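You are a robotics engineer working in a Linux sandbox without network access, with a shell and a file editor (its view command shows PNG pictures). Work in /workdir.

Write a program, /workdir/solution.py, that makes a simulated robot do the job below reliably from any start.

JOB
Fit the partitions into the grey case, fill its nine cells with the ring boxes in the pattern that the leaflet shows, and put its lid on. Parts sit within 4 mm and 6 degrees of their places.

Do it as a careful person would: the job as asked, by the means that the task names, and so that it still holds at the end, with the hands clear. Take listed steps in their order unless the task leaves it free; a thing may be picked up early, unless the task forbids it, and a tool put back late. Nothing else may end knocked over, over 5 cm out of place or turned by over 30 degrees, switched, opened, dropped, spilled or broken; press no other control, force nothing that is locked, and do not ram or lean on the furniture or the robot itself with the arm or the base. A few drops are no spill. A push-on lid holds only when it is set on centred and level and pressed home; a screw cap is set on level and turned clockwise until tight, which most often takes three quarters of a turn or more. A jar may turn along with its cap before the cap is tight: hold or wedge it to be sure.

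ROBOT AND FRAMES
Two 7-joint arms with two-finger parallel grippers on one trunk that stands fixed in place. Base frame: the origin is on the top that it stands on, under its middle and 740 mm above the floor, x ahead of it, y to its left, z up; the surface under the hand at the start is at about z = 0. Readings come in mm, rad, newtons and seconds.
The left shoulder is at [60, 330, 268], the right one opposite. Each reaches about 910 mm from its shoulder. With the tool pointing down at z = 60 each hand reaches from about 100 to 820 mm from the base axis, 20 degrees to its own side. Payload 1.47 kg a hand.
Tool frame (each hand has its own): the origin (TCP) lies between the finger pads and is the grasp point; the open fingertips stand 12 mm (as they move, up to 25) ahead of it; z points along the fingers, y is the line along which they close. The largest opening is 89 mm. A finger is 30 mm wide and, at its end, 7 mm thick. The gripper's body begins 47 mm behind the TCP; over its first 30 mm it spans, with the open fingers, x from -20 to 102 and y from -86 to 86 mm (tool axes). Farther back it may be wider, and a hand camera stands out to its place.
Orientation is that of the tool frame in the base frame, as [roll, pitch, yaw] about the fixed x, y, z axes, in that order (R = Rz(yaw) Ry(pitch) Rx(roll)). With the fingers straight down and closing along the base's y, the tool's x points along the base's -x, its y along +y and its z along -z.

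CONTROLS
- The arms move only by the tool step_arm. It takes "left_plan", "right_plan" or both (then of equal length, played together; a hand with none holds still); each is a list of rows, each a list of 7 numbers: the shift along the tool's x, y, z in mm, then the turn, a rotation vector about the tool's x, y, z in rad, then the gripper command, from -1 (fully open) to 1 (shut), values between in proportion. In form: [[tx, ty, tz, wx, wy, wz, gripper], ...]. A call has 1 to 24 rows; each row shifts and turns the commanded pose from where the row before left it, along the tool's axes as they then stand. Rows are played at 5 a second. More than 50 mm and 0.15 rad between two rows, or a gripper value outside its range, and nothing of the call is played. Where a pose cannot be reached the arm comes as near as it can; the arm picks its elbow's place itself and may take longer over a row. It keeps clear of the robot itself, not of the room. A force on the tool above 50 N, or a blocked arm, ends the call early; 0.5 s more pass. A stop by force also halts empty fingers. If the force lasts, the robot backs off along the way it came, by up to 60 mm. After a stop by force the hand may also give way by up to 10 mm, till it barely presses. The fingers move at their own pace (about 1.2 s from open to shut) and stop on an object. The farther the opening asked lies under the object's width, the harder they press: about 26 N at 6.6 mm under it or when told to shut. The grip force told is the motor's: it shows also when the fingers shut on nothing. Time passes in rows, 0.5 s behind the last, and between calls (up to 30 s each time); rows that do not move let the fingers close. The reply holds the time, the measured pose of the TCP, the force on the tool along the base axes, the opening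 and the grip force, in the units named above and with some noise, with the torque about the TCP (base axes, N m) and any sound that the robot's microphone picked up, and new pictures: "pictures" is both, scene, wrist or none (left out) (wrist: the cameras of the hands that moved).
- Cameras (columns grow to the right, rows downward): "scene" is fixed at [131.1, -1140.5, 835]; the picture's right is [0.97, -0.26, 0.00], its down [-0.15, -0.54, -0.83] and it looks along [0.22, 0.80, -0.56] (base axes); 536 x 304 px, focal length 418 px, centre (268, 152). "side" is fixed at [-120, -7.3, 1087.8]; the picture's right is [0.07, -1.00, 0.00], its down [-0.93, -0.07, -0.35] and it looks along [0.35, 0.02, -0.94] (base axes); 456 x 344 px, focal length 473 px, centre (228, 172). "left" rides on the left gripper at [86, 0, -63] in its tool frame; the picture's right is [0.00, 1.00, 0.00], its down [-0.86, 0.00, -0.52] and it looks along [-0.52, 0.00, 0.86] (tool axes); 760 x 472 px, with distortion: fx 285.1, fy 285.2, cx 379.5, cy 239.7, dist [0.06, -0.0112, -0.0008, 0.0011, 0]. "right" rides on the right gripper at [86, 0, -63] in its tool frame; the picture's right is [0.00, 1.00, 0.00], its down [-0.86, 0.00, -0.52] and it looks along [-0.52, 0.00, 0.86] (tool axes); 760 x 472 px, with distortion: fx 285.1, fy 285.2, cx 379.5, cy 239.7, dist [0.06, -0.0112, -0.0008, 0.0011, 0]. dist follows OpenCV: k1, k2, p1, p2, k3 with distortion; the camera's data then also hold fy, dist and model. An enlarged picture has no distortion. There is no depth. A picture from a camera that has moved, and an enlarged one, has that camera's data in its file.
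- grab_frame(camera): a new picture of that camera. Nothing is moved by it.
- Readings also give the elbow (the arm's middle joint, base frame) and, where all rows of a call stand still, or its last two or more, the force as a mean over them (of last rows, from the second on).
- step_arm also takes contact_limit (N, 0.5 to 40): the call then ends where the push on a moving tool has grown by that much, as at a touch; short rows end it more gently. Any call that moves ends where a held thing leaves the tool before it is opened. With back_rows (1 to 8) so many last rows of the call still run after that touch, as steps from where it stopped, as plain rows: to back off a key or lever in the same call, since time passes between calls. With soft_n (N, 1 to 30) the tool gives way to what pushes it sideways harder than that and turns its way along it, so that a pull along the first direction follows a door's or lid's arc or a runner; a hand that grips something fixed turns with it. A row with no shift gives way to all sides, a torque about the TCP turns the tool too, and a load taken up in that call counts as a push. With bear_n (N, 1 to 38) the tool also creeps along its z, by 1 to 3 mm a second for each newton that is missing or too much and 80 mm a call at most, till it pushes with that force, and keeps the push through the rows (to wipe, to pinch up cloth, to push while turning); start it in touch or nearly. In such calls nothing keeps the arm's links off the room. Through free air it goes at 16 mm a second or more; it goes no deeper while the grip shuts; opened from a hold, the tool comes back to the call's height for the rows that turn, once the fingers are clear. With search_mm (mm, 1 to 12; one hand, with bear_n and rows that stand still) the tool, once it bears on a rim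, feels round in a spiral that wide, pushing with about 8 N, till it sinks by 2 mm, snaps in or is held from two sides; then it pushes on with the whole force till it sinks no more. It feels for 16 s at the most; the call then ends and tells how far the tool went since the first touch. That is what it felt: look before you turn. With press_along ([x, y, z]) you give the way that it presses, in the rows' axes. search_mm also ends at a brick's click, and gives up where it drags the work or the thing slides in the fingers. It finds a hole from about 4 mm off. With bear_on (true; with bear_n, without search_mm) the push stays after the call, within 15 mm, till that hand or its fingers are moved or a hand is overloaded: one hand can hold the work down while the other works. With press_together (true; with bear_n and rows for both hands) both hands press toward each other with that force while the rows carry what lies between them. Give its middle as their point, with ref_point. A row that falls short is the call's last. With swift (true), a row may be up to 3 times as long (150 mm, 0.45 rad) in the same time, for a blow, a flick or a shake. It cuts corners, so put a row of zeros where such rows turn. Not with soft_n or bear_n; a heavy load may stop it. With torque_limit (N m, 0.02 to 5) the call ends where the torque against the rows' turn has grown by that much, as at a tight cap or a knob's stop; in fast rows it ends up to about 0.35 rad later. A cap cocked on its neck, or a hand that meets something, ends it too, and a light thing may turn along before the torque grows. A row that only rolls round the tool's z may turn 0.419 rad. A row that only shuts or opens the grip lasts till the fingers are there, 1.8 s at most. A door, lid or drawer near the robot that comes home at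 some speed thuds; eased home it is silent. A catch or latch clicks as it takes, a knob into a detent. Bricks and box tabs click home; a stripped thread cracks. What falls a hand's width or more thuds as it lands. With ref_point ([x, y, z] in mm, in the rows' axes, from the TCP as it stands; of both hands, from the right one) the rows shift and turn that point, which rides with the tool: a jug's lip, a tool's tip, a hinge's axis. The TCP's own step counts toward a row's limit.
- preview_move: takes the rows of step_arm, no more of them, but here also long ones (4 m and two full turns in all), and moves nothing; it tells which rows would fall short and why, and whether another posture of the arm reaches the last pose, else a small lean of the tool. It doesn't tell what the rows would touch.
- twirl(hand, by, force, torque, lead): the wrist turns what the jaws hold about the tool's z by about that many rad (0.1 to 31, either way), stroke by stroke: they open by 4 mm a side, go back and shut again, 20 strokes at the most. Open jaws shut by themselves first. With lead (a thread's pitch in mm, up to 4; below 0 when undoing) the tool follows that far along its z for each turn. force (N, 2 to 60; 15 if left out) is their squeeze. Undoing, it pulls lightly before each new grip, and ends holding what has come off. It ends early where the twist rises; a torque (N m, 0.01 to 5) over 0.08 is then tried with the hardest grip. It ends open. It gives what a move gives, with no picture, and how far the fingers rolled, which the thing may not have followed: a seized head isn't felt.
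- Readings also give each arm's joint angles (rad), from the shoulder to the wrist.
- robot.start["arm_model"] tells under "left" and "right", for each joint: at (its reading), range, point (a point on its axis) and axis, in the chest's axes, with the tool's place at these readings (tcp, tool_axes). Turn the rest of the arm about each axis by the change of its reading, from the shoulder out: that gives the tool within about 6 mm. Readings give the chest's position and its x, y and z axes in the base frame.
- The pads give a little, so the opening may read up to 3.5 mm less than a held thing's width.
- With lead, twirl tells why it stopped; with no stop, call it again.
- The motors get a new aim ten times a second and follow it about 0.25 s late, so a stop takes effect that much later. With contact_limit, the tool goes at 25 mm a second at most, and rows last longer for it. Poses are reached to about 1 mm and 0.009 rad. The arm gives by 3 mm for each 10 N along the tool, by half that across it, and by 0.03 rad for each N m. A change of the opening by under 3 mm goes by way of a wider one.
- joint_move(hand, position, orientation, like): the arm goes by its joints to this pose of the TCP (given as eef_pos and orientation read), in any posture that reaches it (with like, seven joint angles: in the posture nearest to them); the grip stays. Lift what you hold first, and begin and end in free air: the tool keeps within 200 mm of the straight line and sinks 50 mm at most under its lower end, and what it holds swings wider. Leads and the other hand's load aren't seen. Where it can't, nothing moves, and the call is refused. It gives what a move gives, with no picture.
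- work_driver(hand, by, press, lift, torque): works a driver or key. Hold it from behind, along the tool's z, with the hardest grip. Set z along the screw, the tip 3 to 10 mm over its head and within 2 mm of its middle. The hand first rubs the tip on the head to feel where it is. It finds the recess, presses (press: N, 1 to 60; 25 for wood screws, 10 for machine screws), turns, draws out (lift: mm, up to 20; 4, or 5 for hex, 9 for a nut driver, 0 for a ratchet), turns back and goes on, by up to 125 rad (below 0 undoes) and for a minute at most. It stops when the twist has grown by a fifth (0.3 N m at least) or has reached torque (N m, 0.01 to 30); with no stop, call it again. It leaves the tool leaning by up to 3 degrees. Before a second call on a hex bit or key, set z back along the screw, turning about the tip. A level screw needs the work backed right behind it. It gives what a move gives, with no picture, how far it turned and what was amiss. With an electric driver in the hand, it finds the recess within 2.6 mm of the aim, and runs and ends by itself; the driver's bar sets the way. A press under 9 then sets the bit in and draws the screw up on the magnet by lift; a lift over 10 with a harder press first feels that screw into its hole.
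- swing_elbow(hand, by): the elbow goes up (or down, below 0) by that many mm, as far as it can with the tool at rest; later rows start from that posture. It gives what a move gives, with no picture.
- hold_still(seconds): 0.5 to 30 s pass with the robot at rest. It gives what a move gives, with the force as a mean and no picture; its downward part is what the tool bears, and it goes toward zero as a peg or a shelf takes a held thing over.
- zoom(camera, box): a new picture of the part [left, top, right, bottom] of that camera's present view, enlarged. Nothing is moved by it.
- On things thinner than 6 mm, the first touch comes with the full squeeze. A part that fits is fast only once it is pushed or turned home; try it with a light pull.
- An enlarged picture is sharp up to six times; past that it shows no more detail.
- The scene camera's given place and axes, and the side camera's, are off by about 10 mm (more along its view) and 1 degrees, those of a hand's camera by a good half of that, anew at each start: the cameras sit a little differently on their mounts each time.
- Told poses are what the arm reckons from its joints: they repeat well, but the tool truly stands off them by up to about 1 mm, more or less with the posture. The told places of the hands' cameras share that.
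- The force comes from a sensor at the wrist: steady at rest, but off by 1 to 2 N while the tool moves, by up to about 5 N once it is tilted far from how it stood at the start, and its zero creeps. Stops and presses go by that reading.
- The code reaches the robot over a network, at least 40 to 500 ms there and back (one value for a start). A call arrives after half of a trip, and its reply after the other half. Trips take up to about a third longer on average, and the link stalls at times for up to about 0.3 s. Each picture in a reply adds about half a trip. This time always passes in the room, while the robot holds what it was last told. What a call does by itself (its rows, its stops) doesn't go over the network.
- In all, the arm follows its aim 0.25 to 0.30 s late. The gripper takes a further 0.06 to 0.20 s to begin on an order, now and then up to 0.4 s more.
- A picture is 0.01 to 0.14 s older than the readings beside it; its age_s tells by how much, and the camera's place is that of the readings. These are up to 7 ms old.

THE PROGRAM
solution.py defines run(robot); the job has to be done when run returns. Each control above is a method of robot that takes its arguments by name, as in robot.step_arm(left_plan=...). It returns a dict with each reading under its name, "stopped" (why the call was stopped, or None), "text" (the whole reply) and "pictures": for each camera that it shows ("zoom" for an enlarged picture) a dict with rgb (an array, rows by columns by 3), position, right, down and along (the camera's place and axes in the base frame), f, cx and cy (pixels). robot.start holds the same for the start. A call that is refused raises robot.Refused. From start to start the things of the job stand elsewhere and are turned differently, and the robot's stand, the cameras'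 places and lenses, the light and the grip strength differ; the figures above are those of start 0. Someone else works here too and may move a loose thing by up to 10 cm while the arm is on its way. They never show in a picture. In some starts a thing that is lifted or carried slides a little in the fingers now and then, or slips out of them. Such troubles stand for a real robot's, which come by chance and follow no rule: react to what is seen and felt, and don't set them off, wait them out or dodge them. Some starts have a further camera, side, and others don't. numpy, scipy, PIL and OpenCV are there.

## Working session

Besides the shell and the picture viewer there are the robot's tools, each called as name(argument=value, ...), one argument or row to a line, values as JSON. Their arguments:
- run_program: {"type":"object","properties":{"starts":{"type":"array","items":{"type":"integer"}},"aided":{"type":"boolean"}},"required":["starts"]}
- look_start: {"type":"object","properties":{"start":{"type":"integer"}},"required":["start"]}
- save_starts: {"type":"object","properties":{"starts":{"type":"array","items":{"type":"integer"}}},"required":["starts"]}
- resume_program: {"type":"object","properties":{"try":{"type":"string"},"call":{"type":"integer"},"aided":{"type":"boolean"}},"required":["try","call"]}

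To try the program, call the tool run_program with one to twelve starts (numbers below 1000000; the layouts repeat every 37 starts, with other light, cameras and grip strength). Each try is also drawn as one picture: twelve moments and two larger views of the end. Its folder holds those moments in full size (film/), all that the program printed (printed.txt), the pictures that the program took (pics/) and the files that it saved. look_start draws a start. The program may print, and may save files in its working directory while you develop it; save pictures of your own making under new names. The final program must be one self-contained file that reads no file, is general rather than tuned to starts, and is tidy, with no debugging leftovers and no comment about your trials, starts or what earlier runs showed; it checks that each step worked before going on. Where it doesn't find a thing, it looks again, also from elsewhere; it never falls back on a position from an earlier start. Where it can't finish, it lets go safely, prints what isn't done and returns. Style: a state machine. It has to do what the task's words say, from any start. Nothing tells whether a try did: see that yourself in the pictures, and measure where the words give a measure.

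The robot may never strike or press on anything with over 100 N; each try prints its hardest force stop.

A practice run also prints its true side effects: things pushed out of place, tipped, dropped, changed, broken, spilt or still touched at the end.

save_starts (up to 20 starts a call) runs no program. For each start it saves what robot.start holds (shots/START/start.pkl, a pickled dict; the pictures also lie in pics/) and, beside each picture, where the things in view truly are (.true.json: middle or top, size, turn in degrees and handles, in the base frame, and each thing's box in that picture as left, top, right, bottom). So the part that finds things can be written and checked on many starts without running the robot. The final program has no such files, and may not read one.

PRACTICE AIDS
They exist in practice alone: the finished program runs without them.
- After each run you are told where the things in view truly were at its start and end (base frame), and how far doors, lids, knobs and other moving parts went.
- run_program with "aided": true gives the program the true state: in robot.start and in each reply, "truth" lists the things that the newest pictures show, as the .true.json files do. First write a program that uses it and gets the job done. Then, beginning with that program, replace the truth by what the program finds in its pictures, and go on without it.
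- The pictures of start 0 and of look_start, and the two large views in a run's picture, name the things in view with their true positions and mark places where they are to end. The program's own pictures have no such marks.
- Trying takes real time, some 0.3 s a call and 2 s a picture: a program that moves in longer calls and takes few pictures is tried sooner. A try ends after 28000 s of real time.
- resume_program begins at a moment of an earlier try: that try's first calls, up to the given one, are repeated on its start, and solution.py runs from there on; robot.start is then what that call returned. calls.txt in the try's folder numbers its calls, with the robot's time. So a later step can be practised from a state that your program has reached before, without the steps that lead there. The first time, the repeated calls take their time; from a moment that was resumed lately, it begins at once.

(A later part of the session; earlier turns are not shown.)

run_program(
  starts=[2000,2001,2002,2003,2004,2005,2006,2007,2008,2009,2010,2011],
)

```text
start 2000: the program ran to its end; ended at 612 s after 293 calls; force stops 0; side effects: none; picture: runs/055_start2000/film.png
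truly, at the start (base frame, mm): long partition middle [229.0, -365.0, 17.0], turned -90.0 degrees; short partition middle [297.0, -365.0, 17.0], turned -90.0 degrees; long partition middle [263.0, -365.0, 17.0], turned -90.0 degrees; short partition middle [331.0, -365.0, 17.0], turned -90.0 degrees; red ring box middle [229.0, 102.0, 20.0], turned -167.0 degrees; green ring box middle [146.0, 170.0, 20.0], turned -140.0 degrees; blue ring box middle [393.0, 115.0, 20.0], turned -63.0 degrees; cream ring box middle [351.0, 280.0, 20.0], turned -172.0 degrees; yellow ring box middle [277.0, 210.0, 20.0], turned -176.0 degrees; cream ring box middle [377.0, 196.0, 20.0], turned 0.0 degrees; blue ring box middle [216.0, -6.0, 20.0], turned 93.0 degrees; green ring box middle [207.0, -120.0, 20.0], turned 10.0 degrees; red ring box middle [472.0, 146.0, 20.0], turned -8.0 degrees; window lid middle [570.0, -385.0, 24.0], turned -26.0 degrees; trade case middle [365.0, -110.0, 13.0], turned -90.0 degrees; case leaflet middle [625.0, -23.0, 133.0], turned -90.0 degrees
truly, at the end (base frame, mm): long partition middle [337.0, -111.0, 14.0], turned -90.0 degrees; short partition middle [365.0, -145.0, 14.0], turned 0.0 degrees; long partition middle [393.0, -111.0, 14.0], turned -90.0 degrees; short partition middle [365.0, -77.0, 14.0], turned 0.0 degrees; red ring box middle [422.0, -178.0, 23.0], turned 90.0 degrees; green ring box middle [422.0, -112.0, 23.0], turned 90.0 degrees; blue ring box middle [421.0, -43.0, 23.0], turned -90.0 degrees; cream ring box middle [365.0, -179.0, 23.0], turned 90.0 degrees; yellow ring box middle [367.0, -110.0, 23.0], turned 90.0 degrees; cream ring box middle [365.0, -43.0, 23.0], turned -90.0 degrees; blue ring box middle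 [308.0, -178.0, 23.0], turned 90.0 degrees; green ring box middle [309.0, -109.0, 23.0], turned 90.0 degrees; red ring box middle [309.0, -42.0, 23.0], turned -90.0 degrees; window lid middle [365.0, -109.0, 41.0], turned -90.0 degrees
The case is packed and its lid is on.

start 2001: the program ran to its end; ended at 494 s after 266 calls; force stops 0; side effects: none; picture: runs/055_start2001/film.png
truly, at the start (base frame, mm): long partition middle [179.0, -265.0, 17.0], turned -90.0 degrees; short partition middle [247.0, -265.0, 17.0], turned -90.0 degrees; long partition middle [213.0, -265.0, 17.0], turned -90.0 degrees; short partition middle [281.0, -265.0, 17.0], turned -90.0 degrees; red ring box middle [123.0, 202.0, 20.0], turned -53.0 degrees; green ring box middle [306.0, 423.0, 20.0], turned -57.0 degrees; blue ring box middle [79.0, -116.0, 20.0], turned -24.0 degrees; cream ring box middle [224.0, 207.0, 20.0], turned 80.0 degrees; yellow ring box middle [153.0, -32.0, 20.0], turned -112.0 degrees; cream ring box middle [145.0, 52.0, 20.0], turned -146.0 degrees; blue ring box middle [265.0, 285.0, 20.0], turned 15.0 degrees; green ring box middle [342.0, 220.0, 20.0], turned 81.0 degrees; red ring box middle [364.0, 315.0, 20.0], turned 70.0 degrees; window lid middle [534.0, -289.0, 24.0], turned -73.0 degrees; case leaflet middle [538.0, 96.0, 133.0], turned -90.0 degrees; trade case middle [315.0, -10.0, 13.0], turned -90.0 degrees
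truly, at the end (base frame, mm): long partition middle [287.0, -9.0, 14.0], turned -90.0 degrees; short partition middle [315.0, -43.0, 14.0], turned 0.0 degrees; long partition middle [343.0, -9.0, 14.0], turned -90.0 degrees; short partition middle [315.0, 25.0, 14.0], turned 0.0 degrees; red ring box middle [260.0, 60.0, 23.0], turned -90.0 degrees; green ring box middle [261.0, -10.0, 23.0], turned -89.0 degrees; blue ring box middle [371.0, 61.0, 23.0], turned 90.0 degrees; cream ring box middle [314.0, -77.0, 23.0], turned 90.0 degrees; yellow ring box middle [316.0, -8.0, 23.0], turned -90.0 degrees; cream ring box middle [317.0, 59.0, 23.0], turned -90.0 degrees; blue ring box middle [257.0, -76.0, 23.0], turned 90.0 degrees; green ring box middle [374.0, -9.0, 23.0], turned 90.0 degrees; red ring box middle [373.0, -78.0, 23.0], turned 90.0 degrees; window lid middle [316.0, -8.0, 41.0], turned -90.0 degrees
The case is packed and its lid is on.

start 2002: the program ran to its end; ended at 514 s after 287 calls; force stops 0; side effects: none; picture: runs/055_start2002/film.png
truly, at the start (base frame, mm): long partition middle [229.0, -315.0, 17.0], turned -90.0 degrees; short partition middle [297.0, -315.0, 17.0], turned -90.0 degrees; long partition middle [263.0, -315.0, 17.0], turned -90.0 degrees; short partition middle [331.0, -315.0, 17.0], turned -90.0 degrees; red ring box middle [591.0, 320.0, 20.0], turned -23.0 degrees; green ring box middle [377.0, 229.0, 20.0], turned -56.0 degrees; blue ring box middle [171.0, 319.0, 20.0], turned 69.0 degrees; cream ring box middle [468.0, 209.0, 20.0], turned -144.0 degrees; yellow ring box middle [477.0, 122.0, 20.0], turned -94.0 degrees; cream ring box middle [171.0, 73.0, 20.0], turned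 -121.0 degrees; blue ring box middle [189.0, -62.0, 20.0], turned -28.0 degrees; green ring box middle [361.0, 129.0, 20.0], turned 31.0 degrees; red ring box middle [231.0, 168.0, 20.0], turned 94.0 degrees; window lid middle [521.0, -383.0, 24.0], turned -175.0 degrees; trade case middle [365.0, -60.0, 13.0], turned -90.0 degrees; case leaflet middle [625.0, 7.0, 133.0], turned -90.0 degrees
truly, at the end (base frame, mm): long partition middle [338.0, -60.0, 14.0], turned -90.0 degrees; short partition middle [366.0, -26.0, 14.0], turned 0.0 degrees; long partition middle [394.0, -60.0, 14.0], turned -90.0 degrees; short partition middle [365.0, -94.0, 14.0], turned 0.0 degrees; red ring box middle [310.0, 9.0, 23.0], turned -90.0 degrees; green ring box middle [310.0, -62.0, 23.0], turned -90.0 degrees; blue ring box middle [311.0, -126.0, 23.0], turned 90.0 degrees; cream ring box middle [365.0, -129.0, 23.0], turned -90.0 degrees; yellow ring box middle [367.0, -61.0, 23.0], turned -90.0 degrees; cream ring box middle [367.0, 8.0, 23.0], turned -90.0 degrees; blue ring box middle [423.0, 5.0, 23.0], turned -91.0 degrees; green ring box middle [421.0, -58.0, 23.0], turned -90.0 degrees; red ring box middle [423.0, -129.0, 23.0], turned 90.0 degrees; window lid middle [367.0, -60.0, 41.0], turned -90.0 degrees
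carry: stopped (right hand): the held thing left the tool; the commanded pose is now the measured one
approach: the blue ring box or its neighbour stands otherwise than was thought
The case is packed and its lid is on.

start 2003: the program ran to its end; ended at 450 s after 253 calls; force stops 0; side effects: none; picture: runs/055_start2003/film.png
truly, at the start (base frame, mm): long partition middle [229.0, -365.0, 17.0], turned -90.0 degrees; short partition middle [297.0, -365.0, 17.0], turned -90.0 degrees; long partition middle [263.0, -365.0, 17.0], turned -90.0 degrees; short partition middle [331.0, -365.0, 17.0], turned -90.0 degrees; red ring box middle [201.0, 241.0, 20.0], turned -93.0 degrees; green ring box middle [234.0, 115.0, 20.0], turned -9.0 degrees; blue ring box middle [459.0, 225.0, 20.0], turned 173.0 degrees; cream ring box middle [340.0, 268.0, 20.0], turned -160.0 degrees; yellow ring box middle [341.0, 169.0, 20.0], turned -159.0 degrees; cream ring box middle [431.0, 54.0, 20.0], turned 102.0 degrees; blue ring box middle [120.0, -54.0, 20.0], turned -171.0 degrees; green ring box middle [193.0, -3.0, 20.0], turned 80.0 degrees; red ring box middle [326.0, 88.0, 20.0], turned -152.0 degrees; window lid middle [482.0, -386.0, 24.0], turned -179.0 degrees; case leaflet middle [627.0, 39.0, 133.0], turned -91.0 degrees; trade case middle [365.0, -110.0, 13.0], turned -90.0 degrees
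truly, at the end (base frame, mm): long partition middle [337.0, -110.0, 14.0], turned -90.0 degrees; short partition middle [365.0, -145.0, 14.0], turned 0.0 degrees; long partition middle [393.0, -111.0, 14.0], turned -90.0 degrees; short partition middle [364.0, -77.0, 14.0], turned 0.0 degrees; red ring box middle [422.0, -178.0, 23.0], turned -90.0 degrees; green ring box middle [310.0, -112.0, 23.0], turned -90.0 degrees; blue ring box middle [421.0, -43.0, 23.0], turned 90.0 degrees; cream ring box middle [365.0, -179.0, 23.0], turned 90.0 degrees; yellow ring box middle [366.0, -112.0, 23.0], turned -90.0 degrees; cream ring box middle [365.0, -42.0, 23.0], turned 90.0 degrees; blue ring box middle [308.0, -180.0, 23.0], turned 90.0 degrees; green ring box middle [422.0, -110.0, 23.0], turned 90.0 degrees; red ring box middle [310.0, -43.0, 23.0], turned -90.0 degrees; window lid middle [366.0, -111.0, 41.0], turned -90.0 degrees
reach: the red ring box is no longer between the fingers
approach: the red ring box is not where it was
The case is packed and its lid is on.

start 2004: the program ran to its end; ended at 485 s after 287 calls; force stops 0; side effects: none; picture: runs/055_start2004/film.png
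truly, at the start (base frame, mm): long partition middle [229.0, -115.0, 17.0], turned -90.0 degrees; short partition middle [297.0, -115.0, 17.0], turned -90.0 degrees; long partition middle [263.0, -115.0, 17.0], turned -90.0 degrees; short partition middle [331.0, -115.0, 17.0], turned -90.0 degrees; red ring box middle [237.0, 380.0, 20.0], turned -170.0 degrees; green ring box middle [502.0, 512.0, 20.0], turned -138.0 degrees; blue ring box middle [262.0, 459.0, 20.0], turned -109.0 degrees; cream ring box middle [133.0, 464.0, 20.0], turned 158.0 degrees; yellow ring box middle [465.0, 313.0, 20.0], turned 107.0 degrees; cream ring box middle [446.0, 427.0, 20.0], turned -137.0 degrees; blue ring box middle [134.0, 82.0, 20.0], turned 121.0 degrees; green ring box middle [132.0, 164.0, 20.0], turned 14.0 degrees; red ring box middle [192.0, 243.0, 20.0], turned 75.0 degrees; window lid middle [546.0, -168.0, 24.0], turned 116.0 degrees; case leaflet middle [624.0, 220.0, 133.0], turned -90.0 degrees; trade case middle [365.0, 140.0, 13.0], turned -90.0 degrees
truly, at the end (base frame, mm): long partition middle [337.0, 141.0, 14.0], turned -90.0 degrees; short partition middle [365.0, 175.0, 14.0], turned 0.0 degrees; long partition middle [393.0, 141.0, 14.0], turned -90.0 degrees; short partition middle [365.0, 107.0, 14.0], turned 0.0 degrees; red ring box middle [423.0, 72.0, 23.0], turned 90.0 degrees; green ring box middle [423.0, 140.0, 23.0], turned 90.0 degrees; blue ring box middle [423.0, 210.0, 23.0], turned -90.0 degrees; cream ring box middle [366.0, 73.0, 23.0], turned 90.0 degrees; yellow ring box middle [367.0, 141.0, 23.0], turned 90.0 degrees; cream ring box middle [364.0, 209.0, 23.0], turned -90.0 degrees; blue ring box middle [308.0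, 74.0, 23.0], turned 90.0 degrees; green ring box middle [309.0, 142.0, 23.0], turned -90.0 degrees; red ring box middle [310.0, 209.0, 23.0], turned 90.0 degrees; window lid middle [366.0, 142.0, 41.0], turned 90.0 degrees
reach: the yellow ring box is no longer between the fingers
approach: the yellow ring box is not where it was
verify: the red ring box does not sit right
The case is packed and its lid is on.

start 2005: the program ran to its end; ended at 506 s after 274 calls; force stops 0; side effects: none; picture: runs/055_start2005/film.png
truly, at the start (base frame, mm): long partition middle [229.0, -115.0, 17.0], turned -90.0 degrees; short partition middle [297.0, -115.0, 17.0], turned -90.0 degrees; long partition middle [263.0, -115.0, 17.0], turned -90.0 degrees; short partition middle [331.0, -115.0, 17.0], turned -90.0 degrees; red ring box middle [276.0, 353.0, 20.0], turned -65.0 degrees; green ring box middle [323.0, 476.0, 20.0], turned -77.0 degrees; blue ring box middle [393.0, 573.0, 20.0], turned -173.0 degrees; cream ring box middle [202.0, 198.0, 20.0], turned -52.0 degrees; yellow ring box middle [584.0, 537.0, 20.0], turned -144.0 degrees; cream ring box middle [292.0, 571.0, 20.0], turned -154.0 degrees; blue ring box middle [109.0, 462.0, 20.0], turned -76.0 degrees; green ring box middle [120.0, 204.0, 20.0], turned -141.0 degrees; red ring box middle [402.0, 319.0, 20.0], turned -89.0 degrees; window lid middle [520.0, -139.0, 24.0], turned -100.0 degrees; trade case middle [365.0, 140.0, 13.0], turned -90.0 degrees; case leaflet middle [585.0, 267.0, 133.0], turned -86.0 degrees
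truly, at the end (base frame, mm): long partition middle [337.0, 140.0, 14.0], turned -90.0 degrees; short partition middle [365.0, 174.0, 14.0], turned 180.0 degrees; long partition middle [393.0, 140.0, 14.0], turned -90.0 degrees; short partition middle [365.0, 105.0, 14.0], turned 0.0 degrees; red ring box middle [310.0, 207.0, 23.0], turned -90.0 degrees; green ring box middle [421.0, 140.0, 23.0], turned -89.0 degrees; blue ring box middle [422.0, 207.0, 23.0], turned 90.0 degrees; cream ring box middle [364.0, 72.0, 23.0], turned -90.0 degrees; yellow ring box middle [363.0, 138.0, 23.0], turned 90.0 degrees; cream ring box middle [367.0, 209.0, 23.0], turned 90.0 degrees; blue ring box middle [308.0, 70.0, 23.0], turned 90.0 degrees; green ring box middle [310.0, 138.0, 23.0], turned -90.0 degrees; red ring box middle [421.0, 71.0, 23.0], turned -90.0 degrees; window lid middle [364.0, 140.0, 41.0], turned -90.0 degrees; case leaflet middle [585.0, 267.0, 133.0], turned -86.0 degrees
reach: the blue ring box is no longer between the fingers
approach: the blue ring box is not where it was
The case is packed and its lid is on.

start 2006: the program ran to its end; ended at 489 s after 288 calls; force stops 0; side effects: none; picture: runs/055_start2006/film.png
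truly, at the start (base frame, mm): long partition middle [229.0, -215.0, 17.0], turned -90.0 degrees; short partition middle [297.0, -215.0, 17.0], turned -90.0 degrees; long partition middle [263.0, -215.0, 17.0], turned -90.0 degrees; short partition middle [331.0, -215.0, 17.0], turned -90.0 degrees; red ring box middle [363.0, 327.0, 20.0], turned 172.0 degrees; green ring box middle [529.0, 437.0, 20.0], turned 35.0 degrees; blue ring box middle [237.0, 100.0, 20.0], turned -75.0 degrees; cream ring box middle [218.0, 411.0, 20.0], turned -48.0 degrees; yellow ring box middle [310.0, 490.0, 20.0], turned 15.0 degrees; cream ring box middle [290.0, 245.0, 20.0], turned 174.0 degrees; blue ring box middle [404.0, 416.0, 20.0], turned 116.0 degrees; green ring box middle [151.0, 51.0, 20.0], turned 84.0 degrees; red ring box middle [377.0, 246.0, 20.0], turned 47.0 degrees; window lid middle [509.0, -260.0, 24.0], turned 159.0 degrees; case leaflet middle [621.0, 131.0, 133.0], turned -89.0 degrees; trade case middle [365.0, 40.0, 13.0], turned -90.0 degrees
truly, at the end (base frame, mm): long partition middle [338.0, 40.0, 14.0], turned -90.0 degrees; short partition middle [366.0, 5.0, 14.0], turned 0.0 degrees; long partition middle [394.0, 40.0, 14.0], turned -90.0 degrees; short partition middle [366.0, 73.0, 14.0], turned 0.0 degrees; red ring box middle [310.0, 106.0, 23.0], turned 90.0 degrees; green ring box middle [309.0, 38.0, 23.0], turned -90.0 degrees; blue ring box middle [422.0, 106.0, 23.0], turned -90.0 degrees; cream ring box middle [366.0, -29.0, 23.0], turned -90.0 degrees; yellow ring box middle [366.0, 38.0, 23.0], turned -90.0 degrees; cream ring box middle [367.0, 107.0, 23.0], turned 90.0 degrees; blue ring box middle [310.0, -31.0, 23.0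], turned 90.0 degrees; green ring box middle [422.0, 41.0, 23.0], turned 90.0 degrees; red ring box middle [423.0, -27.0, 23.0], turned 90.0 degrees; window lid middle [365.0, 40.0, 41.0], turned -90.0 degrees
carry: stopped (left hand): the held thing left the tool; the commanded pose is now the measured one
The case is packed and its lid is on.

start 2007: the program ran to its end; ended at 561 s after 334 calls; force stops 0; side effects: none; picture: runs/055_start2007/film.png
truly, at the start (base frame, mm): long partition middle [229.0, -315.0, 17.0], turned -90.0 degrees; short partition middle [297.0, -315.0, 17.0], turned -90.0 degrees; long partition middle [263.0, -315.0, 17.0], turned -90.0 degrees; short partition middle [331.0, -315.0, 17.0], turned -90.0 degrees; red ring box middle [317.0, 150.0, 20.0], turned 67.0 degrees; green ring box middle [425.0, 275.0, 20.0], turned 120.0 degrees; blue ring box middle [450.0, 149.0, 20.0], turned 165.0 degrees; cream ring box middle [190.0, 259.0, 20.0], turned -35.0 degrees; yellow ring box middle [558.0, 335.0, 20.0], turned -13.0 degrees; cream ring box middle [172.0, 113.0, 20.0], turned 108.0 degrees; blue ring box middle [281.0, 230.0, 20.0], turned -99.0 degrees; green ring box middle [194.0, -53.0, 20.0], turned 35.0 degrees; red ring box middle [306.0, 399.0, 20.0], turned 101.0 degrees; window lid middle [550.0, -338.0, 24.0], turned 78.0 degrees; case leaflet middle [618.0, 35.0, 133.0], turned -91.0 degrees; trade case middle [365.0, -60.0, 13.0], turned -90.0 degrees
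truly, at the end (base frame, mm): long partition middle [337.0, -61.0, 14.0], turned -90.0 degrees; short partition middle [364.0, -27.0, 14.0], turned 0.0 degrees; long partition middle [393.0, -61.0, 14.0], turned -90.0 degrees; short partition middle [364.0, -95.0, 14.0], turned 0.0 degrees; red ring box middle [422.0, -129.0, 23.0], turned 90.0 degrees; green ring box middle [421.0, -63.0, 23.0], turned 90.0 degrees; blue ring box middle [421.0, 7.0, 23.0], turned 90.0 degrees; cream ring box middle [367.0, -130.0, 23.0], turned -90.0 degrees; yellow ring box middle [365.0, -61.0, 23.0], turned -90.0 degrees; cream ring box middle [365.0, 7.0, 23.0], turned 90.0 degrees; blue ring box middle [309.0, -131.0, 23.0], turned -90.0 degrees; green ring box middle [308.0, -63.0, 23.0], turned 90.0 degrees; red ring box middle [307.0, 6.0, 23.0], turned 90.0 degrees; window lid middle [365.0, -61.0, 41.0], turned 90.0 degrees
reach: the fingers did not get down to the cream ring box
verify: the green ring box does not sit right
The case is packed and its lid is on.

start 2008: the program ran to its end; ended at 492 s after 265 calls; force stops 0; side effects: none; picture: runs/055_start2008/film.png
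truly, at the start (base frame, mm): long partition middle [229.0, -315.0, 17.0], turned -90.0 degrees; short partition middle [297.0, -315.0, 17.0], turned -90.0 degrees; long partition middle [263.0, -315.0, 17.0], turned -90.0 degrees; short partition middle [331.0, -315.0, 17.0], turned -90.0 degrees; red ring box middle [309.0, 202.0, 20.0], turned 37.0 degrees; green ring box middle [105.0, 163.0, 20.0], turned -55.0 degrees; blue ring box middle [211.0, -66.0, 20.0], turned -112.0 degrees; cream ring box middle [390.0, 229.0, 20.0], turned -174.0 degrees; yellow ring box middle [395.0, 98.0, 20.0], turned -63.0 degrees; cream ring box middle [305.0, 325.0, 20.0], turned -79.0 degrees; blue ring box middle [125.0, -41.0, 20.0], turned 162.0 degrees; green ring box middle [477.0, 291.0, 20.0], turned 74.0 degrees; red ring box middle [240.0, 114.0, 20.0], turned -80.0 degrees; window lid middle [570.0, -373.0, 24.0], turned -49.0 degrees; case leaflet middle [593.0, 10.0, 133.0], turned -87.0 degrees; trade case middle [365.0, -60.0, 13.0], turned -90.0 degrees
truly, at the end (base frame, mm): long partition middle [337.0, -60.0, 14.0], turned -90.0 degrees; short partition middle [365.0, -26.0, 14.0], turned 0.0 degrees; long partition middle [393.0, -60.0, 14.0], turned -90.0 degrees; short partition middle [365.0, -94.0, 14.0], turned 0.0 degrees; red ring box middle [310.0, 8.0, 23.0], turned 90.0 degrees; green ring box middle [308.0, -61.0, 23.0], turned -90.0 degrees; blue ring box middle [421.0, 8.0, 23.0], turned -90.0 degrees; cream ring box middle [366.0, 9.0, 23.0], turned 91.0 degrees; yellow ring box middle [366.0, -60.0, 23.0], turned -90.0 degrees; cream ring box middle [366.0, -127.0, 23.0], turned -90.0 degrees; blue ring box middle [309.0, -128.0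, 23.0], turned 90.0 degrees; green ring box middle [423.0, -61.0, 23.0], turned 90.0 degrees; red ring box middle [423.0, -128.0, 23.0], turned -90.0 degrees; window lid middle [364.0, -61.0, 41.0], turned 90.0 degrees
The case is packed and its lid is on.

start 2009: the program ran to its end; ended at 493 s after 265 calls; force stops 0; side effects: none; picture: runs/055_start2009/film.png
truly, at the start (base frame, mm): long partition middle [229.0, -315.0, 17.0], turned -90.0 degrees; short partition middle [297.0, -315.0, 17.0], turned -90.0 degrees; long partition middle [263.0, -315.0, 17.0], turned -90.0 degrees; short partition middle [331.0, -315.0, 17.0], turned -90.0 degrees; red ring box middle [150.0, 155.0, 20.0], turned -176.0 degrees; green ring box middle [195.0, 64.0, 20.0], turned -72.0 degrees; blue ring box middle [457.0, 319.0, 20.0], turned 113.0 degrees; cream ring box middle [305.0, 339.0, 20.0], turned 132.0 degrees; yellow ring box middle [294.0, 181.0, 20.0], turned 58.0 degrees; cream ring box middle [425.0, 175.0, 20.0], turned 78.0 degrees; blue ring box middle [203.0, 315.0, 20.0], turned 16.0 degrees; green ring box middle [153.0, -27.0, 20.0], turned -55.0 degrees; red ring box middle [273.0, 98.0, 20.0], turned 145.0 degrees; window lid middle [510.0, -353.0, 24.0], turned -149.0 degrees; trade case middle [365.0, -60.0, 13.0], turned -90.0 degrees; case leaflet middle [625.0, 16.0, 133.0], turned -88.0 degrees
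truly, at the end (base frame, mm): long partition middle [336.0, -61.0, 14.0], turned -90.0 degrees; short partition middle [364.0, -27.0, 14.0], turned 0.0 degrees; long partition middle [392.0, -60.0, 14.0], turned -90.0 degrees; short partition middle [365.0, -95.0, 14.0], turned 0.0 degrees; red ring box middle [310.0, 8.0, 23.0], turned 90.0 degrees; green ring box middle [308.0, -61.0, 23.0], turned -90.0 degrees; blue ring box middle [420.0, 8.0, 23.0], turned 90.0 degrees; cream ring box middle [364.0, -128.0, 23.0], turned 90.0 degrees; yellow ring box middle [365.0, -61.0, 23.0], turned 90.0 degrees; cream ring box middle [366.0, 9.0, 23.0], turned 90.0 degrees; blue ring box middle [308.0, -130.0, 23.0], turned -90.0 degrees; green ring box middle [421.0, -61.0, 23.0], turned -90.0 degrees; red ring box middle [420.0, -128.0, 23.0], turned 90.0 degrees; window lid middle [365.0, -60.0, 41.0], turned -90.0 degrees
The case is packed and its lid is on.

start 2010: the program ran to its end; ended at 450 s after 258 calls; force stops 0; side effects: none; picture: runs/055_start2010/film.png
truly, at the start (base frame, mm): long partition middle [229.0, -365.0, 17.0], turned -90.0 degrees; short partition middle [297.0, -365.0, 17.0], turned -90.0 degrees; long partition middle [263.0, -365.0, 17.0], turned -90.0 degrees; short partition middle [330.0, -357.0, 17.0], turned -90.0 degrees; red ring box middle [224.0, 170.0, 20.0], turned 179.0 degrees; green ring box middle [440.0, 251.0, 20.0], turned -159.0 degrees; blue ring box middle [265.0, 52.0, 20.0], turned -164.0 degrees; cream ring box middle [356.0, 181.0, 20.0], turned -145.0 degrees; yellow ring box middle [345.0, 95.0, 20.0], turned 8.0 degrees; cream ring box middle [121.0, 243.0, 20.0],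 turned -179.0 degrees; blue ring box middle [122.0, -44.0, 20.0], turned -61.0 degrees; green ring box middle [206.0, -146.0, 20.0], turned -134.0 degrees; red ring box middle [399.0, 326.0, 20.0], turned 81.0 degrees; window lid middle [530.0, -424.0, 24.0], turned -63.0 degrees; case leaflet middle [588.0, -36.0, 133.0], turned -84.0 degrees; trade case middle [365.0, -110.0, 13.0], turned -90.0 degrees
truly, at the end (base frame, mm): long partition middle [337.0, -109.0, 14.0], turned -90.0 degrees; short partition middle [365.0, -143.0, 14.0], turned 0.0 degrees; long partition middle [393.0, -109.0, 14.0], turned -90.0 degrees; short partition middle [365.0, -76.0, 14.0], turned 0.0 degrees; red ring box middle [420.0, -178.0, 23.0], turned 90.0 degrees; green ring box middle [421.0, -110.0, 23.0], turned 90.0 degrees; blue ring box middle [423.0, -42.0, 23.0], turned 90.0 degrees; cream ring box middle [366.0, -42.0, 23.0], turned -90.0 degrees; yellow ring box middle [366.0, -109.0, 23.0], turned -90.0 degrees; cream ring box middle [366.0, -177.0, 23.0], turned -90.0 degrees; blue ring box middle [309.0, -178.0, 23.0], turned -90.0 degrees; green ring box middle [309.0, -110.0, 23.0], turned -90.0 degrees; red ring box middle [309.0, -41.0, 23.0], turned 90.0 degrees; window lid middle [364.0, -108.0, 41.0], turned -90.0 degrees
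The case is packed and its lid is on.

start 2011: the program ran to its end; ended at 590 s after 288 calls; force stops 0; side effects: none; picture: runs/055_start2011/film.png
truly, at the start (base frame, mm): long partition middle [229.0, -115.0, 17.0], turned -90.0 degrees; short partition middle [297.0, -115.0, 17.0], turned -90.0 degrees; long partition middle [263.0, -115.0, 17.0], turned -90.0 degrees; short partition middle [331.0, -115.0, 17.0], turned -90.0 degrees; red ring box middle [282.0, 347.0, 20.0], turned 89.0 degrees; green ring box middle [389.0, 368.0, 20.0], turned 24.0 degrees; blue ring box middle [146.0, 501.0, 20.0], turned 27.0 degrees; cream ring box middle [201.0, 190.0, 20.0], turned 113.0 degrees; yellow ring box middle [423.0, 452.0, 20.0], turned -70.0 degrees; cream ring box middle [561.0, 532.0, 20.0], turned 63.0 degrees; blue ring box middle [473.0, 315.0, 20.0], turned 92.0 degrees; green ring box middle [359.0, 289.0, 20.0], turned -143.0 degrees; red ring box middle [268.0, 500.0, 20.0], turned 163.0 degrees; window lid middle [505.0, -156.0, 24.0], turned -157.0 degrees; trade case middle [365.0, 140.0, 13.0], turned -90.0 degrees; case leaflet middle [624.0, 220.0, 133.0], turned -90.0 degrees
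truly, at the end (base frame, mm): long partition middle [337.0, 139.0, 14.0], turned -90.0 degrees; short partition middle [364.0, 173.0, 14.0], turned 0.0 degrees; long partition middle [393.0, 139.0, 14.0], turned -90.0 degrees; short partition middle [364.0, 105.0, 14.0], turned 0.0 degrees; red ring box middle [309.0, 206.0, 23.0], turned 90.0 degrees; green ring box middle [422.0, 140.0, 23.0], turned -90.0 degrees; blue ring box middle [308.0, 70.0, 23.0], turned -90.0 degrees; cream ring box middle [365.0, 72.0, 23.0], turned 90.0 degrees; yellow ring box middle [366.0, 140.0, 23.0], turned -90.0 degrees; cream ring box middle [366.0, 207.0, 23.0], turned 90.0 degrees; blue ring box middle [423.0, 206.0, 23.0], turned 90.0 degrees; green ring box middle [310.0, 141.0, 23.0], turned -90.0 degrees; red ring box middle [422.0, 70.0, 23.0], turned 90.0 degrees; window lid middle [364.0, 139.0, 41.0], turned -90.0 degrees
reach: the red ring box is no longer between the fingers
approach: the red ring box is not where it was
The case is packed and its lid is on.
```

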